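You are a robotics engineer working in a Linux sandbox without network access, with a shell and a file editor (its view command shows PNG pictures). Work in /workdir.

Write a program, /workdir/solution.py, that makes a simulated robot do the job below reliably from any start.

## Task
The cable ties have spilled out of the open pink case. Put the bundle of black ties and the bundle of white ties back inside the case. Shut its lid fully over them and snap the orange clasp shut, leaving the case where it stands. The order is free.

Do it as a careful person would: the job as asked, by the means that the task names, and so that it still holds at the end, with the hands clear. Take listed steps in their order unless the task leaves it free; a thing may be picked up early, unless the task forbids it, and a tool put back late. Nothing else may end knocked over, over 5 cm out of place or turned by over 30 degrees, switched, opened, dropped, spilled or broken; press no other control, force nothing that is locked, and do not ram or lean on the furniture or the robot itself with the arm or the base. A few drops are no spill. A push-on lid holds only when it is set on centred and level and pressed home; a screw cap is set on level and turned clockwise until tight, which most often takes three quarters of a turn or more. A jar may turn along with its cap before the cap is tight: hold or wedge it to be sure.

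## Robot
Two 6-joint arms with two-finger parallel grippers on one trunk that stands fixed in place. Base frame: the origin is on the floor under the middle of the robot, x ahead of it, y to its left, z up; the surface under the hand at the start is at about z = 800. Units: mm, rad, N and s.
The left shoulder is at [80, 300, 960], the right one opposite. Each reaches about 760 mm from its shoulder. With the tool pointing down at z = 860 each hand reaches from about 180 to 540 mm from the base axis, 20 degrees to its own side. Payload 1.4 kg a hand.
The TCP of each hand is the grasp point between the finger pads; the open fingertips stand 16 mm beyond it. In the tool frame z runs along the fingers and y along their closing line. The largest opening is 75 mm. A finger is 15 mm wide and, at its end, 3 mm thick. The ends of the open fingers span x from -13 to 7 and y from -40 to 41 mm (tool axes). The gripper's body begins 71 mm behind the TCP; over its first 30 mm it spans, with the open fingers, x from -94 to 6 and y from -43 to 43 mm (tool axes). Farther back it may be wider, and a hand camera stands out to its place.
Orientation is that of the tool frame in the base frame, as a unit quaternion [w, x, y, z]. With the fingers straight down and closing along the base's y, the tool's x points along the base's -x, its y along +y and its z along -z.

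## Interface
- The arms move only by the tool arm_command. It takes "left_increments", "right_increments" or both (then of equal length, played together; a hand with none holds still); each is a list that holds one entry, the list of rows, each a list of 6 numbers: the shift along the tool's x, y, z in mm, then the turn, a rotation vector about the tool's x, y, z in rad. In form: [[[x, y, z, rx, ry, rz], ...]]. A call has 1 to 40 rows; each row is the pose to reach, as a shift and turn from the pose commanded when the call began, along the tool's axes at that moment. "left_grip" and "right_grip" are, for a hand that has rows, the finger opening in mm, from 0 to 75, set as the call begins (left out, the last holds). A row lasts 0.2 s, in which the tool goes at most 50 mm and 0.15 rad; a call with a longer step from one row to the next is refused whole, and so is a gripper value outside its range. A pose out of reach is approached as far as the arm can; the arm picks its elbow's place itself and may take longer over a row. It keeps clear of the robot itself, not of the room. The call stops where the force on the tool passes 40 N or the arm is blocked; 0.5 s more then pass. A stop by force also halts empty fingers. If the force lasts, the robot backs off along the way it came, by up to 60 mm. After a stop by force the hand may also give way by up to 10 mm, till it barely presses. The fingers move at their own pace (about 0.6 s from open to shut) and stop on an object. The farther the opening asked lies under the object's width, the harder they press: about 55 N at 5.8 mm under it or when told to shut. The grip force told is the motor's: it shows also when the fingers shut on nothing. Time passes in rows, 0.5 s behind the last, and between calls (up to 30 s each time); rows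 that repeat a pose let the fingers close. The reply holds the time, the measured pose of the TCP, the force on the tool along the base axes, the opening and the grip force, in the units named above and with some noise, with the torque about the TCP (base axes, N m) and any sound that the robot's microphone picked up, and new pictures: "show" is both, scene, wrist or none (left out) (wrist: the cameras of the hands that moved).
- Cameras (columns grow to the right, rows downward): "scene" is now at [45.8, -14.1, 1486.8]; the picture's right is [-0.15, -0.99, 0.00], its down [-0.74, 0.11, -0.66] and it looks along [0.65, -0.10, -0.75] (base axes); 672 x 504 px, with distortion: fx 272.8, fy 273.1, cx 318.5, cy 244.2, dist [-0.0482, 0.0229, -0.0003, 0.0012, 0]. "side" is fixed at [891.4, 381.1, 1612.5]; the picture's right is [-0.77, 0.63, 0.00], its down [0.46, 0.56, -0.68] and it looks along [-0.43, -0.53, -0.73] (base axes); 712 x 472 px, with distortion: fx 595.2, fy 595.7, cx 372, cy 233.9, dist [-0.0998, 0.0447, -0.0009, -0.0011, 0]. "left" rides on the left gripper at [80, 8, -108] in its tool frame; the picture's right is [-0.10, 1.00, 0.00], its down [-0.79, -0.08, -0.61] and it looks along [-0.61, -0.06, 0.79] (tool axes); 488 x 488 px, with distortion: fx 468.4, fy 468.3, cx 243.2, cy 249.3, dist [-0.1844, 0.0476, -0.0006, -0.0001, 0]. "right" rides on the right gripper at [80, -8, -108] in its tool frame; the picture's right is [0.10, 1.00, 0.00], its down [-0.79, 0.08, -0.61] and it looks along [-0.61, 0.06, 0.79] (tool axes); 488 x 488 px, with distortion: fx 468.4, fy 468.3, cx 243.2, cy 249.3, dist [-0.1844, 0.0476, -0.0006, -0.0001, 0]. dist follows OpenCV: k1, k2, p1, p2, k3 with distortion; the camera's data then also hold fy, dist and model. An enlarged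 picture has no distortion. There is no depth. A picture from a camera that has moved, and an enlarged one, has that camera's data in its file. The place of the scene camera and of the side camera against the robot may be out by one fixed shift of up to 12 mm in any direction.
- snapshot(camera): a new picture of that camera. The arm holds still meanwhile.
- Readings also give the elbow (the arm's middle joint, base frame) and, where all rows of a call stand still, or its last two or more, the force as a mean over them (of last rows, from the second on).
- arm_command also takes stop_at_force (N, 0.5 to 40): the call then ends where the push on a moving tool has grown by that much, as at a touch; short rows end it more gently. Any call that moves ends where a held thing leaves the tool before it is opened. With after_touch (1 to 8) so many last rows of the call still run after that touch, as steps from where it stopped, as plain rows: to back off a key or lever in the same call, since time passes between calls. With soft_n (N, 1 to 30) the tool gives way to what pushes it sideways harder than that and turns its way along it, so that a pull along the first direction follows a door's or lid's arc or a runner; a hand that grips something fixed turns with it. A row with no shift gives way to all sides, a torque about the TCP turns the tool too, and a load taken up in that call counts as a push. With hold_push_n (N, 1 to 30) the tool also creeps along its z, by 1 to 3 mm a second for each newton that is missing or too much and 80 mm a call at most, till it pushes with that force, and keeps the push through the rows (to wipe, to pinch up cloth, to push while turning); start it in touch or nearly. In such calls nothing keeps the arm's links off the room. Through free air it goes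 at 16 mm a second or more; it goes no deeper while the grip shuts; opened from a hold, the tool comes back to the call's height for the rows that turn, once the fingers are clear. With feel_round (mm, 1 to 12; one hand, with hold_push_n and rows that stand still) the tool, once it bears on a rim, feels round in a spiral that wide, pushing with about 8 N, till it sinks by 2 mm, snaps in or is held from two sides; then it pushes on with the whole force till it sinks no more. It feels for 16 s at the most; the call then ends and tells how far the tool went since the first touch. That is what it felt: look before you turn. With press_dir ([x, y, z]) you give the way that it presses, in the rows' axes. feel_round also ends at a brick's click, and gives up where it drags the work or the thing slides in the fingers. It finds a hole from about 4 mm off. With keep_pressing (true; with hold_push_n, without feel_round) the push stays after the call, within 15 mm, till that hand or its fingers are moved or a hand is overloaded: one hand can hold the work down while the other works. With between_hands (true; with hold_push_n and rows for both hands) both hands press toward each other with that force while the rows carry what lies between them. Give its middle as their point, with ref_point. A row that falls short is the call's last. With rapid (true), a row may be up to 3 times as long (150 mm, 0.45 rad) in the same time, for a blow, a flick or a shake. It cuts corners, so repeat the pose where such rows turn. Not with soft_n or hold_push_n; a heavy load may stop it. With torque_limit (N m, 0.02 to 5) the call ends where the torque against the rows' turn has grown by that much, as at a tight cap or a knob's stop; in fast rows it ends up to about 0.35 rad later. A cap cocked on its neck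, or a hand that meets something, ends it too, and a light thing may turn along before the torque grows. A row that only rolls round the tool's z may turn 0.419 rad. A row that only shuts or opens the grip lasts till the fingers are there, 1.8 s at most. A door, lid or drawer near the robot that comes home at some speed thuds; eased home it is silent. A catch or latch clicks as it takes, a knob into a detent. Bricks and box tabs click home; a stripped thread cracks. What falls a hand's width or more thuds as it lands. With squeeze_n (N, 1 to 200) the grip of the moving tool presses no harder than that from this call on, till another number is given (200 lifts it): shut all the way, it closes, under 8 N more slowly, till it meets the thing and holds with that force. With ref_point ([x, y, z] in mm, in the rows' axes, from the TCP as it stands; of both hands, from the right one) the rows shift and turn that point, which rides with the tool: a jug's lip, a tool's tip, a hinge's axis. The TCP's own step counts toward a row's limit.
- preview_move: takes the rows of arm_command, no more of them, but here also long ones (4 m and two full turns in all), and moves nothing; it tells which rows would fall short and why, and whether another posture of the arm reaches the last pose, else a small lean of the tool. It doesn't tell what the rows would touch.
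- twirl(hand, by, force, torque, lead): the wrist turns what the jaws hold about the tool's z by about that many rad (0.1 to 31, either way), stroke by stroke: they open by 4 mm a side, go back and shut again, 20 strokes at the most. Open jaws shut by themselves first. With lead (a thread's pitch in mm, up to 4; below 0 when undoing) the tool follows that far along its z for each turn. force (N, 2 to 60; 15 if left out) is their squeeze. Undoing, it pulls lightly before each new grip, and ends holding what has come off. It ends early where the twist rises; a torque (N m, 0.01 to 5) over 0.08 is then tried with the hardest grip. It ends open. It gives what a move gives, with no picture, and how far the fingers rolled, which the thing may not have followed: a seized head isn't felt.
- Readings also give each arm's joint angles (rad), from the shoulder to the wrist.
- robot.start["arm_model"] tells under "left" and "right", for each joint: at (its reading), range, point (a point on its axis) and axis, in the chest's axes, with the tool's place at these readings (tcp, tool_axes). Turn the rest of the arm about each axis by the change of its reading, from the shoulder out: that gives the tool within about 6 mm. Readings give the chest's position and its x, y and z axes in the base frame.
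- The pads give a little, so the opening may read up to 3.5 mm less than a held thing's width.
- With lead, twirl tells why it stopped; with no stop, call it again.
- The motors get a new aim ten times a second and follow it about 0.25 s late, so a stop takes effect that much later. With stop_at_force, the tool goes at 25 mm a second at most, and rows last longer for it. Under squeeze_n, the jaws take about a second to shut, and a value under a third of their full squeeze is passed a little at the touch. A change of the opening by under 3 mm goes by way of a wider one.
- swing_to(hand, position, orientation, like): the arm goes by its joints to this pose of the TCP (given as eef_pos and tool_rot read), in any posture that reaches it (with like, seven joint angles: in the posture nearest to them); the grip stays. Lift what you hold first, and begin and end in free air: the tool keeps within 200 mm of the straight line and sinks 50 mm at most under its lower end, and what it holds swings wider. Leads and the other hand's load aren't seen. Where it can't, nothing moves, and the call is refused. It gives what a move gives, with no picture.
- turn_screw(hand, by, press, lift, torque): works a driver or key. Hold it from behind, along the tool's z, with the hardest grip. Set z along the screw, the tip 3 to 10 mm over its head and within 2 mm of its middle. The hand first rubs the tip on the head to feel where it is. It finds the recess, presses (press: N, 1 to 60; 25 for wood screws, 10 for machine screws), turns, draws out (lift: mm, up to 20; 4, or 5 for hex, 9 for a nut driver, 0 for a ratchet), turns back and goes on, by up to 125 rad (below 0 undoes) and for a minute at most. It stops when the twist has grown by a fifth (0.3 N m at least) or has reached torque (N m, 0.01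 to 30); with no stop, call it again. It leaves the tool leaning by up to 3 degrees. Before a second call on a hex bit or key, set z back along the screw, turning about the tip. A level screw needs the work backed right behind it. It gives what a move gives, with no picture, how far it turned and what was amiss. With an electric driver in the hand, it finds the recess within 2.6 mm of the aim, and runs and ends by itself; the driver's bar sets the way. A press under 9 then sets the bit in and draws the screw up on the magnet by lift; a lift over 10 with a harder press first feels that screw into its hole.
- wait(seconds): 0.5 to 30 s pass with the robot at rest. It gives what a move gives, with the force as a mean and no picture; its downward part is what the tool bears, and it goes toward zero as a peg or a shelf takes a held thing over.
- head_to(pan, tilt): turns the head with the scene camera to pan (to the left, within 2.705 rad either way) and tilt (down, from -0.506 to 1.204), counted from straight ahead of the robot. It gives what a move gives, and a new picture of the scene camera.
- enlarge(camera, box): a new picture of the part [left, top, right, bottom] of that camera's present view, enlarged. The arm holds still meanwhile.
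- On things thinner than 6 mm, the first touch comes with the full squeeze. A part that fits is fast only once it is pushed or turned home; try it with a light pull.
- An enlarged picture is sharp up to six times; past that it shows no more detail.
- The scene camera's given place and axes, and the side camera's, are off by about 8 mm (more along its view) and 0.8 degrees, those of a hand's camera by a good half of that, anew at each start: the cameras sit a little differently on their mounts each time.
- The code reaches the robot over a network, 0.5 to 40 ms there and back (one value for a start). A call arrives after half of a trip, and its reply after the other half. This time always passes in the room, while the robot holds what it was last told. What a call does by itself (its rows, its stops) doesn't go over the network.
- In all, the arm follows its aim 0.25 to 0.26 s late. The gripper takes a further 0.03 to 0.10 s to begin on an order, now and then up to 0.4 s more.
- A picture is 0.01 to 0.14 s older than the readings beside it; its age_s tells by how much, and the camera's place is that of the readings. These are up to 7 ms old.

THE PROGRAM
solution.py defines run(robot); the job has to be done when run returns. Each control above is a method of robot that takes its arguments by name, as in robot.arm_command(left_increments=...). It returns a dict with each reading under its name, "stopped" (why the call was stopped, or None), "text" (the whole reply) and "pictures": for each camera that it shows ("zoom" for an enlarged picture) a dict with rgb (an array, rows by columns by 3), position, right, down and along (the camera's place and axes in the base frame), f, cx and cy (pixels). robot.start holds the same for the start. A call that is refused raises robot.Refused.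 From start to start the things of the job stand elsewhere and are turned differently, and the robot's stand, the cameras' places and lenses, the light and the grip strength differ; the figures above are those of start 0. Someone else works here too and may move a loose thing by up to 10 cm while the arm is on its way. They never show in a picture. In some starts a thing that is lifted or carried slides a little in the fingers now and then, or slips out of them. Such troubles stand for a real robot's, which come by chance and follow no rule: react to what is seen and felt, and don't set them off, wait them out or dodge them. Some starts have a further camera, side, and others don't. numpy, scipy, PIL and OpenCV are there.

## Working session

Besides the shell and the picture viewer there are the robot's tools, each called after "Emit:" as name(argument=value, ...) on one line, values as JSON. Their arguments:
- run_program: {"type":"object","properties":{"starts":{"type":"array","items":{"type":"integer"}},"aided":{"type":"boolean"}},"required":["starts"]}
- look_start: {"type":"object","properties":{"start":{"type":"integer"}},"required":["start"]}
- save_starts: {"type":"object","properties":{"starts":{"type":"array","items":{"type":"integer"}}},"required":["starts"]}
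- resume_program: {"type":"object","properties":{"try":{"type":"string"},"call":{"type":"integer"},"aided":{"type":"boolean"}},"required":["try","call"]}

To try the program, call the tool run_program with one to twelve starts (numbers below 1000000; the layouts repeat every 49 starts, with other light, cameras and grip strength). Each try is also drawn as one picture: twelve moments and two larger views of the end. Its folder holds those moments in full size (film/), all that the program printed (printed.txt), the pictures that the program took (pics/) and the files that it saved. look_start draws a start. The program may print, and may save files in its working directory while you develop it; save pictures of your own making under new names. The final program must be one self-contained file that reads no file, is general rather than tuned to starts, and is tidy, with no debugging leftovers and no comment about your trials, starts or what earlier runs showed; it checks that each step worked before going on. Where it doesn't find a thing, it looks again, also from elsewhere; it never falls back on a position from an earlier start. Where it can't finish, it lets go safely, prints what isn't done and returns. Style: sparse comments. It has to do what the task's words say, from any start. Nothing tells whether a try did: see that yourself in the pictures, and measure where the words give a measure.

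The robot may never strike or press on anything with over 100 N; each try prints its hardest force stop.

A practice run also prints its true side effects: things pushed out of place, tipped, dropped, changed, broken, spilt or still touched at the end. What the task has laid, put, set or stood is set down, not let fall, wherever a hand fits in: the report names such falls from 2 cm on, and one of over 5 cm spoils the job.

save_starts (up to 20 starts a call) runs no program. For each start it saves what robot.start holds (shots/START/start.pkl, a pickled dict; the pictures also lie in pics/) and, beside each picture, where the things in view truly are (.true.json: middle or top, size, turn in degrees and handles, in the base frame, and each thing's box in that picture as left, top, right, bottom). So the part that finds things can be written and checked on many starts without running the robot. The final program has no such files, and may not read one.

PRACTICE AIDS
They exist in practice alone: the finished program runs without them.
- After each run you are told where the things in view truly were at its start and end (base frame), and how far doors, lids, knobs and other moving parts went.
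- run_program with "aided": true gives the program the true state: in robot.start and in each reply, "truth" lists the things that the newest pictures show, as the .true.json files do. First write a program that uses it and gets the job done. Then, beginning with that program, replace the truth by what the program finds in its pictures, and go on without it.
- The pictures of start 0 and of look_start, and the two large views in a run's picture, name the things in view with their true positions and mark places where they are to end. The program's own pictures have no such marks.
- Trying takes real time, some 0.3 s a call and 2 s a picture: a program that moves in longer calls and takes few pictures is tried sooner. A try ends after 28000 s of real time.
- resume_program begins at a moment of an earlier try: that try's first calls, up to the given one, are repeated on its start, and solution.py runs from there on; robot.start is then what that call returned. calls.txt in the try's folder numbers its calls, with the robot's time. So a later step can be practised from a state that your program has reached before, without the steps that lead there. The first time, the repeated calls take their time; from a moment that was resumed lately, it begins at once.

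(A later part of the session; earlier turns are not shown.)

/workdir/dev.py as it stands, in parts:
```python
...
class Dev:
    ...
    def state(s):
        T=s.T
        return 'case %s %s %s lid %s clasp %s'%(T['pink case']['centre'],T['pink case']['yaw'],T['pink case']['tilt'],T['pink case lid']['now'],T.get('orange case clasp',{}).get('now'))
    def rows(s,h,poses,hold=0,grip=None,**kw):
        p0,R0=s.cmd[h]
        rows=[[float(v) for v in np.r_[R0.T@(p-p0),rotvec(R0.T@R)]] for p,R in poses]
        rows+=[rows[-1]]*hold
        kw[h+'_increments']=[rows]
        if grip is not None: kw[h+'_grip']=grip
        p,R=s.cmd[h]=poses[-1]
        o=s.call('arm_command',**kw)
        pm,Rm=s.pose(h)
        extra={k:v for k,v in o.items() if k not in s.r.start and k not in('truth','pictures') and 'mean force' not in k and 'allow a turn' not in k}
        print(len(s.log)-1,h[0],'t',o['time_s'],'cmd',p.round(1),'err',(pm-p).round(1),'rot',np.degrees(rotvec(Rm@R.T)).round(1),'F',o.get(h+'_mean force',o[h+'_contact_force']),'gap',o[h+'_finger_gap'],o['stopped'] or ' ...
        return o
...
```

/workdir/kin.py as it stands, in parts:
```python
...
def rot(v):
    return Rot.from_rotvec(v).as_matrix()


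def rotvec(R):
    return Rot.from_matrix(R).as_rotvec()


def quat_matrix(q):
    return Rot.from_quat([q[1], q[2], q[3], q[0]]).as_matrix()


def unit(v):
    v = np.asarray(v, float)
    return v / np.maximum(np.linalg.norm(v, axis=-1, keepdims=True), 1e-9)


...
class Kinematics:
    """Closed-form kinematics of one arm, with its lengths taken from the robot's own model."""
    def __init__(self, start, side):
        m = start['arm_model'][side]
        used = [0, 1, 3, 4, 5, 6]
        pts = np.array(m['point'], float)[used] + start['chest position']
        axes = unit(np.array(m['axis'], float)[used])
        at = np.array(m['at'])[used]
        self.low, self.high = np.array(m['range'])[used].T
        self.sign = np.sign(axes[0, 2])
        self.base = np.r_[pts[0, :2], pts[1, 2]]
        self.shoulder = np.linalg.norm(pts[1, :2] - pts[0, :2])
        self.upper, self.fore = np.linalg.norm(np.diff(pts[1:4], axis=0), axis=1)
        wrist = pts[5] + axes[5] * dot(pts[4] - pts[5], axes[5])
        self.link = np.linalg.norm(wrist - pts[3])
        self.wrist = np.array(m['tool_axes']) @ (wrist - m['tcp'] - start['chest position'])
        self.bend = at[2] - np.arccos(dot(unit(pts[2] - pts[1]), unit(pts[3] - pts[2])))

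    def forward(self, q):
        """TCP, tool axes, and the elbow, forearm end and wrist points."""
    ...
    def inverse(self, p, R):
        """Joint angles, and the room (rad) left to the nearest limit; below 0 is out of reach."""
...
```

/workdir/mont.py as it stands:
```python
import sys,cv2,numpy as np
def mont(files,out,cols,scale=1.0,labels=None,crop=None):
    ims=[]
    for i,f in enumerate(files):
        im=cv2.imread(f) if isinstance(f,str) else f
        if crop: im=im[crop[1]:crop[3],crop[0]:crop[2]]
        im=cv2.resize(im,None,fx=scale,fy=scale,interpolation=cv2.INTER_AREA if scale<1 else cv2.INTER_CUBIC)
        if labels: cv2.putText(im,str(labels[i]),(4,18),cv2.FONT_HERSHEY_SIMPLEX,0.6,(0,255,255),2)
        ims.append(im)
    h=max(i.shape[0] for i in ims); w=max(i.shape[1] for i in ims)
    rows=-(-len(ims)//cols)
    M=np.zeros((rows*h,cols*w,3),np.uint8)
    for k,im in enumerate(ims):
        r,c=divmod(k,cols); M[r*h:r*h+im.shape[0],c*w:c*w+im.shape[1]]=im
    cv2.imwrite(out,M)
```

View /workdir/v/a.png

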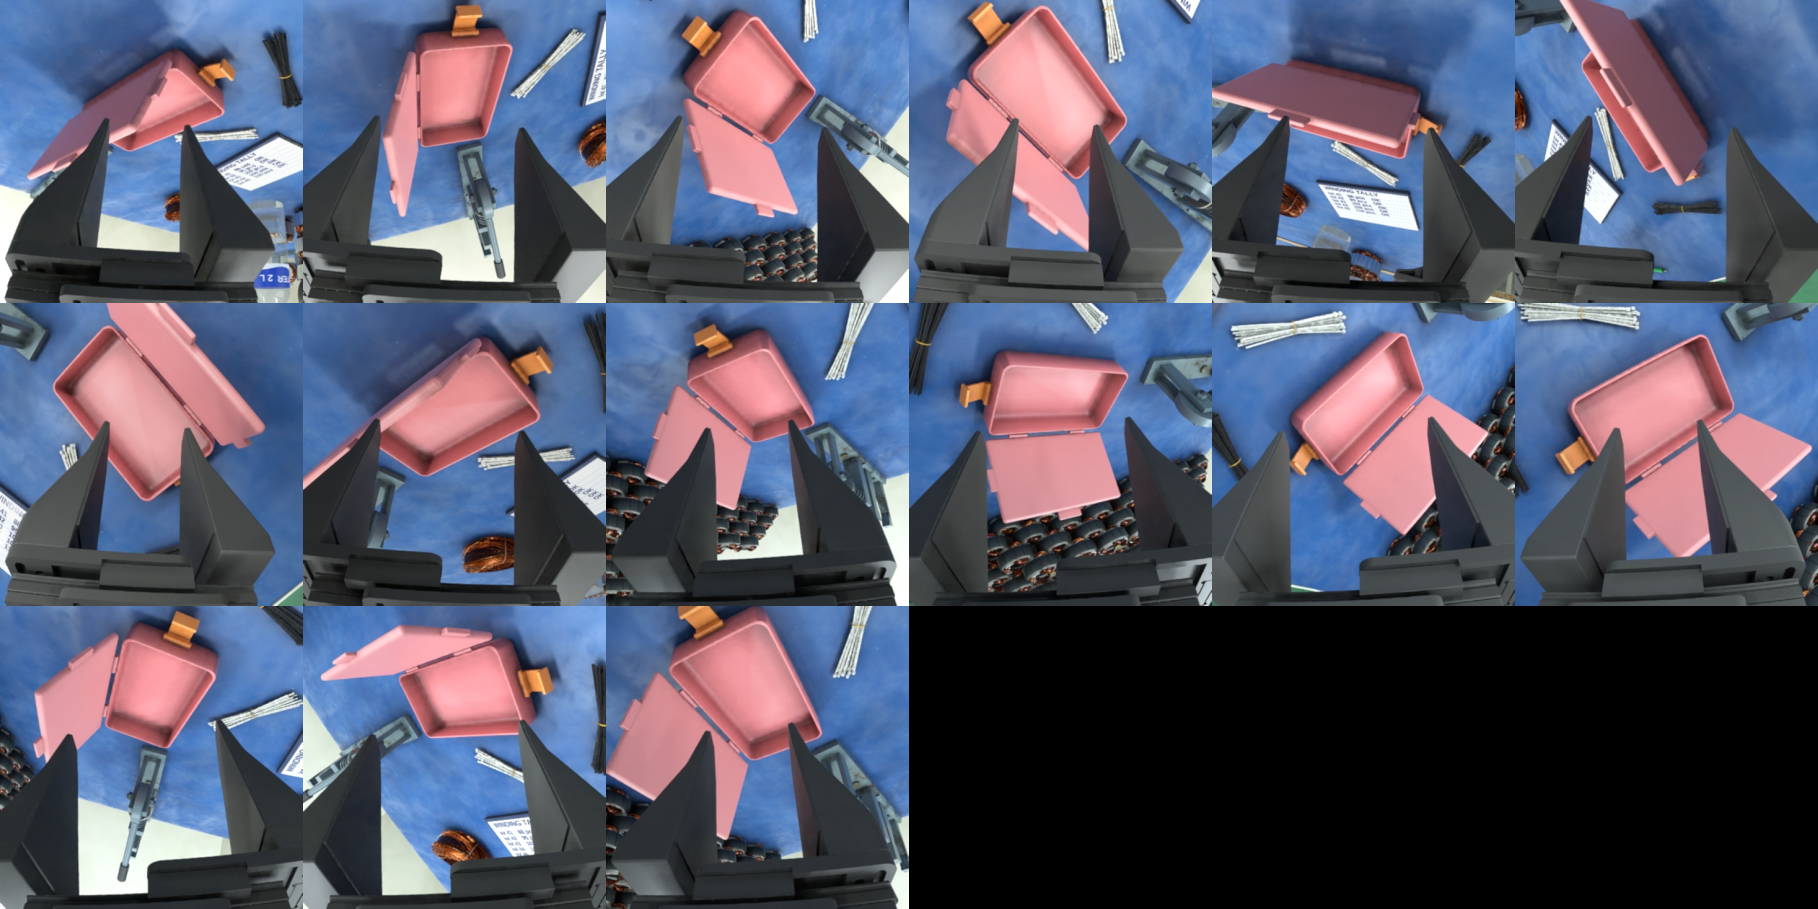

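```bash
cd /workdir; cat > fit0.py <<'E'
import pickle,numpy as np,cv2,sys
from kin import *
from scipy.optimize import least_squares
from mont import mont
class View:
    def __init__(s,pic):
        s.rgb=pic['rgb']; s.p=np.array(pic['position'],float)
        u,_,v=np.linalg.svd(np.array([pic['right'],pic['down'],pic['along']],float).T); s.R=u@v
        s.f=pic['f']; s.K=np.array([[pic['f'],0,pic['cx']],[0,pic.get('fy',pic['f']),pic['cy']],[0,0,1]])
        s.dist=np.array(pic.get('dist',np.zeros(5)),float)
    def norm(s,uv): return cv2.undistortPointsIter(np.asarray(uv,float).reshape(-1,1,2),s.K,s.dist,None,None,(3,20,1e-8)).reshape(-1,2)
    def pix(s,n): return cv2.projectPoints(np.c_[n,np.ones(len(n))],np.zeros(3),np.zeros(3),s.K,s.dist)[0].reshape(-1,2)
def edges(rgb):
    im=cv2.GaussianBlur(rgb.astype(np.float32),(0,0),0.7)
    r,g,b=im[...,0],im[...,1],im[...,2]; tot=r+g+b+15
    warm=((r-g)/tot>0.05)&(r>b*1.05)&(r>50)
    orange=warm&((g-b)/tot>0.09)
    blue=((b-r)/tot>0.12)&(b>g)
    def bound(mask,other,ch):
        m=cv2.morphologyEx(mask.astype(np.uint8),cv2.MORPH_OPEN,np.ones((3,3),np.uint8))
        cs=[c[:,0] for c in cv2.findContours(m,cv2.RETR_LIST,cv2.CHAIN_APPROX_NONE)[0] if len(c)>60]
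        if not cs: return np.zeros((0,2))
        P=np.concatenate(cs)[::2]
        sm=cv2.GaussianBlur(m.astype(np.float32),(0,0),1.5)
        n=-unit(np.stack([cv2.Sobel(sm,-1,1,0)[P[:,1],P[:,0]],cv2.Sobel(sm,-1,0,1)[P[:,1],P[:,0]]],-1))
        t=np.arange(-4,4.1,0.5)
        S=(P[:,None]+n[:,None]*t[:,None]).astype(np.float32)
        g=lambda a:cv2.remap(a.astype(np.float32),S[...,0],S[...,1],cv2.INTER_LINEAR)
        ok=(g(other)[:,-2:].min(1)>.5)&(g(m)[:,0]>.5)
        v=g(ch); w=np.maximum(-np.diff(v,axis=1),0)**2
        off=(w*(t[1:]-.25)).sum(1)/(w.sum(1)+1e-6)
        return (P+n*off[:,None])[ok]
    return bound(warm,blue,r-b),bound(orange,warm&~orange,g-b)
def slab(x0,x1,y0,y1,z0,z1,r,b0,b1):
    a=np.linspace(0,np.pi/2,4); out=[]
    for z,i in((z0,b0),(z0+b0,0),(z1-b1,0),(z1,b1)):
        for sx,cx in((-1,x0+r),(1,x1-r)):
            for sy,cy in((-1,y0+r),(1,y1-r)):
                out.append(np.c_[cx+sx*(r-i)*np.cos(a),cy+sy*(r-i)*np.sin(a),z+0*a])
    return np.concatenate(out)
def box(x0,x1,y0,y1,z0,z1): return np.array([(x,y,z) for x in(x0,x1) for y in(y0,y1) for z in(z0,z1)],float)
P0=dict(r=10,b0=4,b1=.7,lx=95,ly0=-55,ly1=55,lz0=37,lz1=45,lr=3,lb=1.5,tw=18,ty=-65,tz0=38,tz1=43,sw=14,sx=102,sz0=38,sz1=43,
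        kx0=35,kx1=65,kr=3,br=3.5,bw=17,cw=14,fz0=-2,fz1=2,px0=7,px1=10,pz1=31,hx=-2,hz0=28)
def parts(d,lid,clasp):
    body=[slab(-95,95,-55,55,0,36,d['r'],d['b0'],d['b1'])]
    a=np.linspace(0,2*np.pi,8,endpoint=False)
    for s in(-1,1): body.append(np.array([(s*x,58+d['kr']*np.cos(t),36+d['kr']*np.sin(t)) for x in(d['kx0'],d['kx1']) for t in a]))
    top=[slab(-d['lx'],d['lx'],d['ly0'],d['ly1'],d['lz0'],d['lz1'],d['lr'],d['lb'],d['lb']),box(-d['tw'],d['tw'],d['ty'],-50,d['tz0'],d['tz1']),box(90,d['sx'],-d['sw'],d['sw'],d['sz0'],d['sz1'])]
    H=np.array([0,58,36.]); Rl=rot([-lid,0,0])
    top=[(v-H)@Rl.T+H for v in top]
    w=d['cw']
    cl=[np.array([(d['br']*np.cos(t),y,d['br']*np.sin(t)) for y in(-d['bw'],d['bw']) for t in a]),box(0,d['px1'],-w,w,d['fz0'],d['fz1']),box(d['px0'],d['px1'],-w,w,d['fz0'],d['pz1']),box(d['hx'],d['px1'],-w,w,d['hz0'],d['pz1'])]
    Rc=rot([0,clasp,0])
    return body+top,[v@Rc.T+[98,0,16] for v in cl]
def hull(V,R,t):
    c=V@R.T+t; n=c[:,:2]/np.maximum(c[:,2:],5)
    return n[cv2.convexHull((n*1000).astype(np.float32),returnPoints=False)[:,0]]
def sdist(h,P):
    e=np.roll(h,-1,0)-h; n=unit(np.c_[e[:,1],-e[:,0]])
    return (P@n.T-(h*n).sum(1)).max(1)
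def resid(pk,cl,R,t,E,O):
    P=np.r_[E,O]
    a=np.min([sdist(hull(v,R,t),P) for v in pk],0); b=np.min([sdist(hull(v,R,t),P) for v in cl],0)
    k=len(E)
    return np.r_[np.minimum(a,b)[:k],b[k:]]
def truecase(o):
    T={t['name']:t for t in o['truth']}
    c=np.array(T['pink case']['centre']); yaw=np.radians(T['pink case']['yaw'])
    return np.r_[c[:2],800],yaw
def cam2case(v,x,C,yaw):
    Rc=rot(x[:3])@v.R; pc=v.p+x[3:6]
    return Rc.T@rot([0,0,yaw]),Rc.T@(C-pc)
def draw(v,pk,cl,R,t,E,O,k=2):
    im=cv2.resize(v.rgb[...,::-1],None,fx=k,fy=k,interpolation=cv2.INTER_CUBIC)
    for V in pk+cl:
        h=hull(V,R,t); h=np.concatenate([np.linspace(a,b,8) for a,b in zip(h,np.roll(h,-1,0))]); h=h[np.abs(h).max(1)<1.2]
        if len(h): cv2.polylines(im,[((v.pix(h)+.5)*k*8-4).astype(np.int32)],True,(0,255,255),1,cv2.LINE_AA,3)
    for p in np.r_[E,O]: cv2.circle(im,tuple(((v.pix(p[None])[0]+.5)*k).astype(int)),1,(0,0,0),-1)
    return im
if __name__=='__main__':
    data=[]
    for run in('006_start4','006_start24','006_start46'):
        L=pickle.load(open(f'runs/{run}/log.pkl','rb')); C,yaw=truecase(L[0][2])
        for e in L[1:]:
            for cam,pic in e[2]['pictures'].items():
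                v=View(pic); E,O=edges(v.rgb); E=v.norm(E); O=v.norm(O) if len(O) else O
                data.append(dict(run=run,cam=cam,v=v,E=E,O=O,C=C,yaw=yaw,o=e[2],x=np.zeros(6)))
    d=dict(P0); lid,clasp=np.radians([110,70])
    def fitcam(D,scales):
        pk,cl=parts(d,lid,clasp); v=D['v']; dist=np.linalg.norm(v.p-D['C'])
        for sc in scales:
            f=lambda x:np.r_[resid(pk,cl,*cam2case(v,x,D['C'],D['yaw']),D['E'],D['O'])*dist/sc,x[:3]/.1,x[3:]/30]
            D['x']=least_squares(f,D['x'],loss='cauchy',x_scale=[.01]*3+[3]*3,max_nfev=25).x
        D['r']=np.median(np.abs(f(D['x'])))*sc
    for D in data: fitcam(D,(10,3,1))
    keys=list(d)
    good=[D for D in data if D['r']<1.2]; print(len(good),len(data))
    for it in range(4):
        def f(y):
            dd=dict(zip(keys,y)); pk,cl=parts(dd,lid,clasp)
            return np.r_[np.concatenate([resid(pk,cl,*cam2case(D['v'],D['x'],D['C'],D['yaw']),D['E'],D['O'])*np.linalg.norm(D['v'].p-D['C'])/.5 for D in good]),(y-np.array(list(P0.values())))/3]
        d=dict(zip(keys,least_squares(f,np.array(list(d.values()),float),loss='cauchy',max_nfev=8).x))
        for D in good: fitcam(D,(.5,))
        print({k:round(float(x),1) for k,x in d.items()},np.mean([D['r'] for D in good]))
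    pickle.dump((d,data),open('fit0.pkl','wb'))
    pk,cl=parts(d,lid,clasp)
    mont([draw(D['v'],pk,cl,*cam2case(D['v'],D['x'],D['C'],D['yaw']),D['E'],D['O']) for D in [data[i] for i in(3,5,11,12,20,38)]],'v/a.png',3,0.66)
E
time python3 fit0.py
```

```text
52 52
{'r': 11.5, 'b0': 4.2, 'b1': 0.8, 'lx': 95.6, 'ly0': -55.6, 'ly1': 56.0, 'lz0': 36.6, 'lz1': 44.9, 'lr': 1.8, 'lb': 1.6, 'tw': 17.7, 'ty': -68.3, 'tz0': 38.1, 'tz1': 43.4, 'sw': 14.7, 'sx': 102.7, 'sz0': 37.8, 'sz1': 42.3, 'kx0': 35.5, 'kx1': 64.4, 'kr': 1.9, 'br': 2.2, 'bw': 16.4, 'cw': 12.6, 'fz0': 2.5, 'fz1': 3.4, 'px0': 6.8, 'px1': 10.2, 'pz1': 31.2, 'hx': -0.2, 'hz0': 27.8} 0.2636728347119134
{'r': 11.9, 'b0': 4.4, 'b1': 1.0, 'lx': 96.0, 'ly0': -56.1, 'ly1': 56.2, 'lz0': 36.4, 'lz1': 44.7, 'lr': 1.7, 'lb': 1.7, 'tw': 17.5, 'ty': -68.3, 'tz0': 38.0, 'tz1': 43.5, 'sw': 14.9, 'sx': 103.2, 'sz0': 37.6, 'sz1': 42.2, 'kx0': 35.8, 'kx1': 64.0, 'kr': 2.0, 'br': 2.2, 'bw': 16.1, 'cw': 12.7, 'fz0': 3.6, 'fz1': 2.9, 'px0': 7.2, 'px1': 10.0, 'pz1': 31.3, 'hx': 0.5, 'hz0': 27.5} 0.20326077223436617
{'r': 12.0, 'b0': 4.6, 'b1': 1.2, 'lx': 96.3, 'ly0': -56.3, 'ly1': 56.5, 'lz0': 36.4, 'lz1': 44.7, 'lr': 2.9, 'lb': 1.8, 'tw': 17.5, 'ty': -68.4, 'tz0': 38.2, 'tz1': 43.4, 'sw': 14.8, 'sx': 103.4, 'sz0': 37.4, 'sz1': 42.1, 'kx0': 36.0, 'kx1': 63.9, 'kr': 2.2, 'br': 2.1, 'bw': 16.0, 'cw': 12.7, 'fz0': 3.6, 'fz1': 2.8, 'px0': 7.4, 'px1': 10.0, 'pz1': 31.3, 'hx': 0.7, 'hz0': 27.4} 0.15937049967111566
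{'r': 12.0, 'b0': 4.7, 'b1': 1.3, 'lx': 96.5, 'ly0': -56.4, 'ly1': 56.6, 'lz0': 36.4, 'lz1': 44.6, 'lr': 3.4, 'lb': 1.7, 'tw': 17.5, 'ty': -68.5, 'tz0': 38.6, 'tz1': 43.4, 'sw': 14.8, 'sx': 103.6, 'sz0': 37.4, 'sz1': 42.1, 'kx0': 36.0, 'kx1': 63.9, 'kr': 2.2, 'br': 2.1, 'bw': 16.0, 'cw': 12.7, 'fz0': 3.6, 'fz1': 2.8, 'px0': 7.5, 'px1': 10.1, 'pz1': 31.3, 'hx': 0.8, 'hz0': 27.4} 0.14130793091413646
real	3m47.032s
user	3m41.275s
sys	0m0.995s
```

View /workdir/v/a.png

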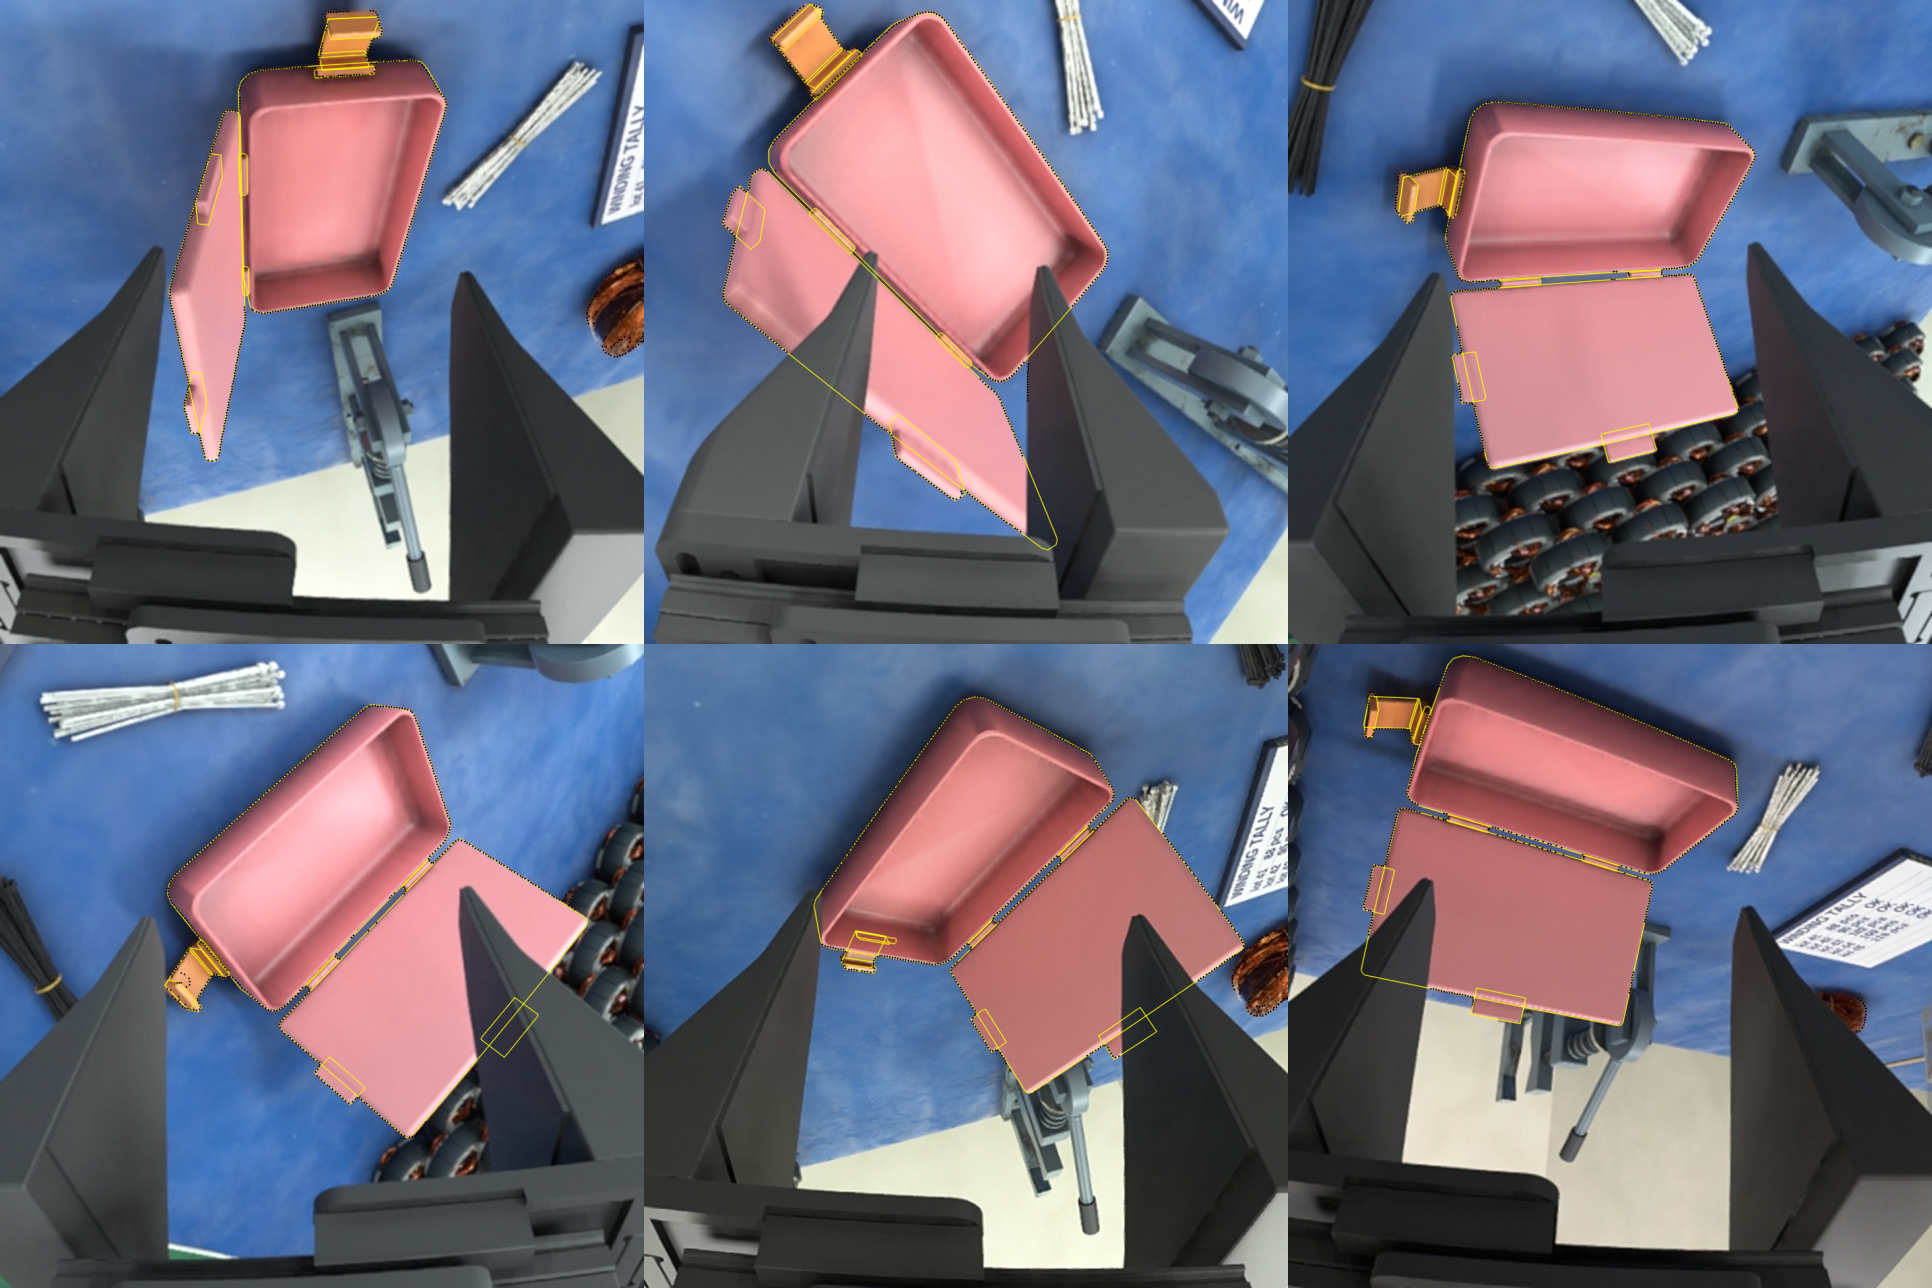

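```bash
cd /workdir; cat > t3.py <<'E'
from fit0 import *
np.set_printoptions(suppress=True,linewidth=200)
d,data=pickle.load(open('fit0.pkl','rb'))
for D in data:
    x=D['x']; v=D['v']; o=D['o']; cam=D['cam']
    if cam=='zoom': print(D['run'],'zoom',np.degrees(x[:3]).round(1),x[3:].round(1)); continue
    P=np.array(o[cam+'_eef_pos']);Q=quat_matrix(o[cam+'_tool_rot'])
    Pt=v.p+x[3:]+rot(x[:3])@(P-v.p)
    print(cam[0],np.round(np.delete(o[cam+'_joint angles'],2),1),'rotW',np.degrees(x[:3]).round(1),'rotT',np.degrees(Q.T@x[:3]).round(1),'dTCP',(Pt-P).round(0),'T',(Q.T@(Pt-P)).round(0),'cam',(Q.T@(v.p-P)).round(0))
E
python3 t3.py
```

```text
006_start4 zoom [ 0.2 -0.   0.2] [-5.3  4.7  9.5]
006_start4 zoom [-0.6 -0.4  0.1] [-5.8 12.8 -1.5]
r [0.5 0.2 1.6 0.9 1.6 0. ] rotW [-3.7  2.   1.9] rotT [ 1.2  3.6 -2.7] dTCP [ -9. -12.   0.] T [12. -6. -7.] cam [  79.   -9. -106.]
r [0.6 0.2 1.5 0.9 1.6 0.9] rotW [-4.4  1.3  1.6] rotT [ 3.8  0.8 -3. ] dTCP [-9. -7. -2.] T [ 6. -9. -3.] cam [  78.   -8. -106.]
r [0.7 0.1 1.8 0.6 1.7 1.7] rotW [-5.3  1.1  1. ] rotT [ 3.5 -2.5 -3.4] dTCP [-5. -2. -7.] T [ 1. -9.  2.] cam [  78.   -8. -106.]
r [0.3 0.6 1.2 1.  1.1 1.3] rotW [-3.3  1.5  1.4] rotT [ 3.6 -1.2 -1. ] dTCP [-5.  0.  1.] T [ 4. -3. -2.] cam [  78.   -8. -106.]
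r [ 0.4  0.2  1.5  0.9  1.5 -0.9] rotW [-3.9  2.5  1.6] rotT [-2.1  3.7 -2.5] dTCP [ -7. -13.   2.] T [12.  2. -8.] cam [  80.   -8. -106.]
r [ 0.4  0.1  1.8  0.6  1.5 -1.7] rotW [-4.   2.9  1.6] rotT [-4.4  0.6 -2.5] dTCP [ -1. -10.  -3.] T [ 8.  7. -1.] cam [  79.   -8. -106.]
r [ 0.7  0.8  0.7  1.3  2.  -1.3] rotW [-5.1  2.9  2. ] rotT [-3.5  2.  -4.8] dTCP [ 1. -8.  6.] T [10.  1. -3.] cam [  79.   -7. -106.]
r [ 0.5  0.8  0.7  1.4  1.6 -0. ] rotW [-3.4  2.5  2.9] rotT [ 0.8  3.9 -3.3] dTCP [ -8. -12.   5.] T [11. -6. -8.] cam [  79.   -9. -106.]
l [0.5 0.2 1.5 0.9 1.6 0. ] rotW [ 2.6 -1.  -0.7] rotT [-2.1  0.5  1.9] dTCP [-1.  6.  4.] T [ 2.  5. -6.] cam [  81.    8. -108.]
l [ 0.4  0.3  1.4  0.9  1.5 -0.9] rotW [ 2.2 -1.2 -0.8] rotT [-1.2  1.4  1.9] dTCP [2. 3. 6.] T [ 1.  5. -6.] cam [  80.    7. -108.]
l [ 0.4  0.1  1.8  0.6  1.5 -1.7] rotW [ 1.8 -1.2 -0.6] rotT [-0.1  1.3  1.8] dTCP [1. 0. 6.] T [ 1.  5. -4.] cam [  79.    7. -108.]
l [ 0.8  0.6  1.1  1.   2.1 -1.3] rotW [ 2.1 -1.5 -1. ] rotT [-1.   1.7  1.9] dTCP [ 0. -3.  7.] T [-0.  5. -6.] cam [  80.    7. -109.]
l [0.6 0.3 1.4 1.  1.6 0.9] rotW [ 2.4 -1.1 -0.8] rotT [-1.6 -1.2  1.9] dTCP [-5.  3. -1.] T [ 4.  4. -2.] cam [  81.    8. -108.]
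l [0.7 0.1 1.8 0.6 1.7 1.7] rotW [ 2.2 -0.8 -0.5] rotT [-0.4 -1.5  1.8] dTCP [-6.  2. -3.] T [ 2.  7. -1.] cam [  80.    8. -108.]
l [0.5 0.9 0.5 1.4 1.6 0. ] rotW [ 2.5 -1.1 -1. ] rotT [-2.3  0.3  1.8] dTCP [-0.  3.  3.] T [ 1.  3. -4.] cam [  81.    7. -108.]
006_start24 zoom [ 0.5 -0.3 -0.8] [ 0.1 -2.3 14.4]
006_start24 zoom [ 0.4  0.1 -0.5] [-5.2 -4.  -1.5]
r [ 0.5 -0.   1.8  0.9  1.6  0. ] rotW [-2.3  2.   4.6] rotT [-1.3  2.9 -4.6] dTCP [ 2. -8. -3.] T [ 3. -8.  2.] cam [  80.   -9. -108.]
r [0.6 0.  1.7 0.9 1.6 0.9] rotW [-2.2  0.7  4.5] rotT [ 0.6  1.8 -4.7] dTCP [-3. -9. -8.] T [  2. -11.   4.] cam [  80.   -9. -107.]
r [ 0.7 -0.1  2.   0.6  1.7  1.7] rotW [-3.4 -0.4  4.1] rotT [ 1.4  0.2 -5.2] dTCP [ -5.  -6. -13.] T [ -3. -14.   6.] cam [  79.   -8. -108.]
r [0.2 0.4 1.5 0.9 1.1 1.3] rotW [ 0.2 -1.2  3.8] rotT [ 0.3  1.5 -3.7] dTCP [-6. -5. -5.] T [-1. -9.  0.] cam [  79.   -8. -108.]
r [ 0.4  0.1  1.7  0.9  1.5 -0.9] rotW [-2.5  2.1  4.3] rotT [-2.9  1.5 -4.3] dTCP [ 4. -3. -3.] T [ 3. -3.  3.] cam [  80.   -8. -108.]
r [ 0.4 -0.1  2.   0.6  1.5 -1.7] rotW [-3.8  1.2  3.7] rotT [-3.  -0.3 -4.6] dTCP [ 2.  4. -4.] T [-2. -0.  6.] cam [  81.   -7. -108.]
r [ 0.8  0.5  1.2  1.2  2.1 -1.3] rotW [-4.6  3.9  3.8] rotT [-3.6  0.3 -6.2] dTCP [ 9. -1. -1.] T [ 3. -6.  6.] cam [  80.   -8. -108.]
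r [ 0.5  0.5  1.2  1.2  1.6 -0. ] rotW [-1.3  2.1  4.8] rotT [-1.4  2.4 -4.6] dTCP [ 1. -7. -3.] T [ 3. -7.  3.] cam [  80.   -9. -107.]
l [ 0.6  0.1  1.7  0.9  1.6 -0. ] rotW [-0.2 -1.8 -0.2] rotT [-0.6 -1.6  0.6] dTCP [ 0. -7.  7.] T [-7. -6. -4.] cam [  80.    8. -108.]
l [ 0.5  0.1  1.6  0.9  1.5 -0.9] rotW [-0.2 -1.7 -0.5] rotT [-1.4 -0.7  0.8] dTCP [-5. -7.  6.] T [-9. -4. -5.] cam [  80.    7. -108.]
l [ 0.4 -0.   1.9  0.6  1.5 -1.7] rotW [-0.3 -1.7 -0.3] rotT [-1.6  0.4  0.7] dTCP [-10.  -4.   3.] T [-9. -3. -6.] cam [  79.    7. -109.]
l [ 0.9  0.5  1.3  1.   2.1 -1.3] rotW [-0.5 -1.4 -0.7] rotT [-1.6  0.1  0.2] dTCP [-10.  -6.  -0.] T [-9. -4. -6.] cam [  80.    7. -108.]
l [0.7 0.2 1.6 0.9 1.6 0.9] rotW [ 0.2 -1.4 -0. ] rotT [ 0.1 -1.4  0.5] dTCP [ 2. -7. 10.] T [ -3. -10.  -6.] cam [  80.    8. -109.]
l [ 0.8 -0.   1.9  0.6  1.7  1.7] rotW [ 0.3 -1.4  0.1] rotT [ 1.  -0.9  0.6] dTCP [1. 0. 9.] T [-1. -6. -6.] cam [  80.    8. -109.]
l [0.4 0.7 0.9 1.2 1.1 1.3] rotW [ 0.6 -2.  -0.4] rotT [ 0.8 -1.3  1.4] dTCP [5. 2. 1.] T [-4. -3. -2.] cam [  80.    9. -108.]
l [0.6 0.6 0.9 1.3 1.6 0. ] rotW [ 0.1 -1.7 -0.2] rotT [-1.  -1.4  0.5] dTCP [ 1. -9.  5.] T [-7. -7. -3.] cam [  81.    8. -108.]
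006_start46 zoom [-0.2 -0.3 -0.1] [-7.   4.8 21. ]
006_start46 zoom [-0.2 -0.6  0.5] [-7.2  3.9 -2.1]
r [ 0.3  0.5  1.   1.4  1.6 -0. ] rotW [ 1.4 -4.2  3.2] rotT [-0.5 -4.4 -3.1] dTCP [-6. 10.  9.] T [-0. 12. -9.] cam [  81.   -9. -107.]
r [ 0.3 -0.1  1.9  0.9  1.6 -0. ] rotW [ 0.8 -4.   3.3] rotT [-1.  -4.  -3.2] dTCP [-5.  7. 15.] T [ -5.   9. -15.] cam [  81.   -8. -108.]
r [ 0.5 -0.1  1.8  0.9  1.6  0.9] rotW [ 1.3 -3.8  3.1] rotT [-3.9 -1.8 -2.8] dTCP [-5.  9. 18.] T [  3.  12. -16.] cam [  80.   -9. -108.]
r [ 0.5 -0.2  2.1  0.6  1.7  1.7] rotW [ 0.9 -4.3  2.8] rotT [-4.4  1.3 -2.6] dTCP [-9.  8. 20.] T [ 10.   8. -20.] cam [  79.   -9. -108.]
r [0.  0.3 1.6 0.9 1.1 1.3] rotW [-0.2 -6.3  2.9] rotT [-4.  -0.6 -5.6] dTCP [-6.  1. 15.] T [  9.   2. -13.] cam [  79.   -9. -108.]
r [ 0.2 -0.   1.8  0.9  1.5 -0.9] rotW [ 0.3 -4.8  3.1] rotT [ 3.1 -3.4 -3.4] dTCP [-8.  4. 13.] T [ -5.   4. -14.] cam [  81.   -7. -108.]
r [ 0.1 -0.2  2.1  0.6  1.4 -1.7] rotW [-0.7 -5.2  3. ] rotT [ 4.7 -0.1 -3.8] dTCP [-12.   1.  17.] T [ -5.  -2. -20.] cam [  80.   -7. -108.]
r [ 0.6  0.4  1.3  1.1  2.1 -1.3] rotW [ 1.4 -2.8  2.8] rotT [ 3.8 -1.5 -1.1] dTCP [-14.  10.   8.] T [ -9.   6. -16.] cam [  80.   -7. -108.]
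r [0.3 0.4 1.3 1.1 1.6 0. ] rotW [ 1.2 -4.2  3.5] rotT [-0.7 -4.4 -3.4] dTCP [-6. 11. 10.] T [ -1.  12. -10.] cam [  80.   -8. -107.]
l [ 0.7  0.4  1.3  1.   1.6 -0. ] rotW [-0.8 -1.5  1. ] rotT [-0.8 -1.7 -0.6] dTCP [-5. -1.  5.] T [ 1. -4. -6.] cam [  80.    8. -108.]
l [ 0.6  0.5  1.2  1.   1.5 -0.9] rotW [-0.5 -1.4  1.1] rotT [-1.7 -0.3 -0.7] dTCP [-8. -2.  7.] T [-4. -5. -8.] cam [  81.    8. -108.]
l [ 0.6  0.3  1.6  0.6  1.5 -1.7] rotW [-0.5 -1.4  1. ] rotT [-1.4  1.  -0.4] dTCP [-8.  0.  6.] T [-5. -1. -9.] cam [  80.    7. -109.]
l [ 0.9  0.9  0.6  1.2  2.1 -1.4] rotW [-0.6 -1.6  1.1] rotT [-1.2  1.  -1.2] dTCP [-10.  -4.   6.] T [ -6.  -1. -11.] cam [  80.    7. -108.]
l [0.8 0.5 1.1 1.  1.6 0.9] rotW [-0.4 -1.3  1. ] rotT [ 0.2 -1.5 -0.6] dTCP [-5. -6.  6.] T [ 3. -7. -6.] cam [  80.    9. -108.]
l [0.8 0.3 1.6 0.6 1.7 1.7] rotW [-0.5 -1.1  1.3] rotT [ 1.1 -1.1 -0.7] dTCP [-5. -3.  8.] T [ 5. -4. -7.] cam [  80.    8. -108.]
```

```bash
cd /workdir; cat > t4.py <<'E'
from fit0 import *
np.set_printoptions(suppress=True,linewidth=200)
d,data=pickle.load(open('fit0.pkl','rb'))
for run in('006_start4','006_start24','006_start46'):
  st=pickle.load(open(f'runs/{run}/log.pkl','rb'))[0][2]
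  for h in('right','left'):
    K=Kinematics(st,h); DD=[D for D in data if D['run']==run and D['cam']==h]
    rows=[]
    for D in DD:
        v=D['v'];x=D['x'];o=D['o']; Q=quat_matrix(o[h+'_tool_rot']); P=np.array(o[h+'_eef_pos'])
        rows.append((Q.T@(v.p-P),Q.T@v.R))
    mp=np.mean([r[0] for r in rows],0); mR=Rot.from_matrix([r[1] for r in rows]).mean().as_matrix()
    def f(y,show=False):
        out=[]
        for D in DD:
            v=D['v'];x=D['x']; Q=v.R@mR.T; P=v.p-Q@mp; q,_=K.inverse(P,Q)
            p,R,_=K.forward(q+y[:6])
            cp=p+R@(mp+y[6:9]); cR=R@rot(y[9:12])@mR
            tR=rot([0,0,y[12]])@rot(x[:3])@v.R; tp=D['C']+rot([0,0,y[12]])@(v.p+x[3:]-D['C'])+y[13:16]
            a=rotvec(cR@tR.T); b=cp+cR@tR.T@(D['C']+y[13:16]-tp)-D['C']-y[13:16]
            out.append(np.r_[np.degrees(a)/.3,b/1.5])
            if show: print('     ',np.degrees(a).round(1),b.round(1))
        return np.r_[np.ravel(out),y[:6]/.05,y[6:9]/3,y[9:12]/.006,y[12]/.005,y[13:16]/.5]
    y=least_squares(f,np.zeros(16)).x
    print(run,h,'dq',np.degrees(y[:6]).round(1),'mount',y[6:9].round(1),np.degrees(y[9:12]).round(1),mp.round(1)); f(y,True)
E
python3 t4.py
```

```text
006_start4 right dq [ 0.   1.5 -2.5  4.7  1.6 -2.9] mount [ 4.4  0.4 -3. ] [-0.3 -0.2 -0.1] [  78.8   -8.1 -106. ]
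      [-0.1 -0.1  0.1] [0.9 1.3 0.3]
      [0.2 0.  0.2] [-0.5 -0.4  0.3]
      [ 0.4 -0.1  0.1] [0.2 0.  3. ]
      [ 0.4 -0.2  0.1] [-2.5 -2.4 -3.3]
      [ 0.2 -0.   0.3] [-0.8  2.4 -1. ]
      [-0.1 -0.4 -0.2] [0.7 0.1 2.1]
      [ 0.1 -0.4 -0.1] [-3.  -2.1 -1.1]
      [-0.1 -0.5 -0.5] [-0.9 -2.5 -3. ]
006_start4 left dq [ 0.8 -0.1  0.   0.3  1.9 -1.3] mount [ 1.1  2.8 -2.3] [-0.5  0.1 -0.1] [  80.1    7.6 -108.3]
      [-0.2 -0.1 -0. ] [ 1.2 -1.2 -1.4]
      [-0.  -0.1  0.1] [ 0.2 -0.3 -1.7]
      [ 0.1 -0.1  0.1] [ 0.2 -0.2 -0.8]
      [-0.1  0.1 -0.1] [-1.1  0.   1.5]
      [-0.1  0.2  0. ] [0.3 1.5 0.7]
      [-0.   0.1 -0. ] [-0.1 -0.3  1.2]
      [-0.1  0.  -0.2] [-0.6  0.8 -0.1]
006_start24 right dq [-0.6  0.8 -1.2  2.6 -0.8 -5.5] mount [-1.3 -4.2  3.5] [-0.8  0.3  0. ] [  79.9   -8.2 -107.7]
      [ 0.1 -0.4  0.1] [0.3 0.6 0.4]
      [-0.   0.3  0.2] [-0.4  0.1  0.7]
      [ 0.2  0.3 -0. ] [0.6 0.9 1.9]
      [-0.3  0.  -0.1] [-0.9 -1.3 -2.6]
      [ 0.1 -0.2  0.3] [-0.7  0.5  0.4]
      [ 0.1 -0.   0. ] [ 0.8 -1.3  1.8]
      [ 0.3 -0.4 -0.2] [-2.  -0.2 -2.5]
      [0.  0.1 0. ] [-1.1 -2.  -0.9]
006_start24 left dq [ 0.5 -0.4  0.8 -1.5  0.7 -0.3] mount [-4.1 -4.3 -4.3] [-0.2 -0.4  0.1] [  80.1    7.6 -108.3]
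      [ 0.2 -0.   0. ] [-0.6  0.2 -0.5]
      [0.  0.  0.1] [ 0.7  0.5 -1.1]
      [ 0.1  0.3 -0.1] [ 0.1  0.8 -0.6]
      [-0.1  0.3  0.1] [ 0.5 -0.7  2.2]
      [-0.1 -0.2 -0.1] [ 2.3  1.1 -1.3]
      [-0.1  0.1 -0. ] [ 0.1 -0.2 -1.2]
      [0.1 0.4 0.1] [-0.5 -1.5  1.6]
      [-0.1 -0.1 -0.3] [ 0.6 -1.5  1.4]
006_start46 right dq [ 0.6 -2.3  2.9 -4.8 -0.7 -2.7] mount [  2.5   5.5 -12. ] [-0.  -0.  -0.2] [  80.2   -8.1 -107.8]
      [0.1 0.2 0.2] [3.3 1.3 5.6]
      [-0.1 -0.3 -0.1] [-0.   0.5 -3.2]
      [-0.2 -0.2  0. ] [ 0.4  0.2 -2. ]
      [-0.1  0.2  0.1] [ 0.1 -0.2 -2.7]
      [ 0.1  0.6 -0. ] [0.9 2.1 2.6]
      [-0.1  0.3  0.1] [-0.3  0.9 -2.2]
      [0.1 0.5 0. ] [ 0.6  0.2 -4.6]
      [0.2 0.4 0.2] [ 4.1 -1.2  4.6]
      [ 0.1  0.2 -0.2] [ 2.2 -0.6  3.8]
006_start46 left dq [ 0.7 -1.1  1.2 -1.3  1.   0.9] mount [ 0.1 -1.8 -3.5] [-0.1 -0.1  0. ] [  80.2    7.8 -108.3]
      [0.4 0.2 0.1] [-1.1 -1.2 -0.1]
      [ 0.1  0.1 -0.1] [ 0.5  0.1 -1.2]
      [ 0.   0.3 -0. ] [-0.3 -0.  -1.2]
      [-0.4  0.1 -0.3] [ 1.7 -0.4  2.1]
      [-0.  -0.   0.1] [1.4 1.2 1. ]
      [-0.2  0.1 -0.2] [ 0.2 -0.4  0. ]
```

```bash
cd /workdir; cat > t5.py <<'E'
from fit0 import *
import os
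ims=[];lab=[]
for s,h in((0,'left'),(1,'left'),(5,'left'),(46,'left'),(46,'right'),(7,'right'),(13,'right'),(29,'right')):
    st=pickle.load(open(f'shots/{s}/start.pkl','rb'))
    v=View(st['pictures'][h]); P=np.array(st[h+'_eef_pos']);Q=quat_matrix(st[h+'_tool_rot'])
    im=cv2.resize(v.rgb[...,::-1],None,fx=3,fy=3,interpolation=cv2.INTER_CUBIC)
    for y in(-37.5,37.5):
        for x in(-8,0,7):
            c=v.R.T@(P+Q@[x,y,16]-v.p); u=v.pix(c[None,:2]/c[2])[0]
            cv2.circle(im,tuple(((u+.5)*3).astype(int)),3,(0,255,255),-1)
    ims.append(im[450:900,150:1350]);lab.append(f'{s} {h} {v.f}')
mont(ims,'v/a.png',2,0.6,lab)
E
python3 t5.py
```

```text
(no output)
```

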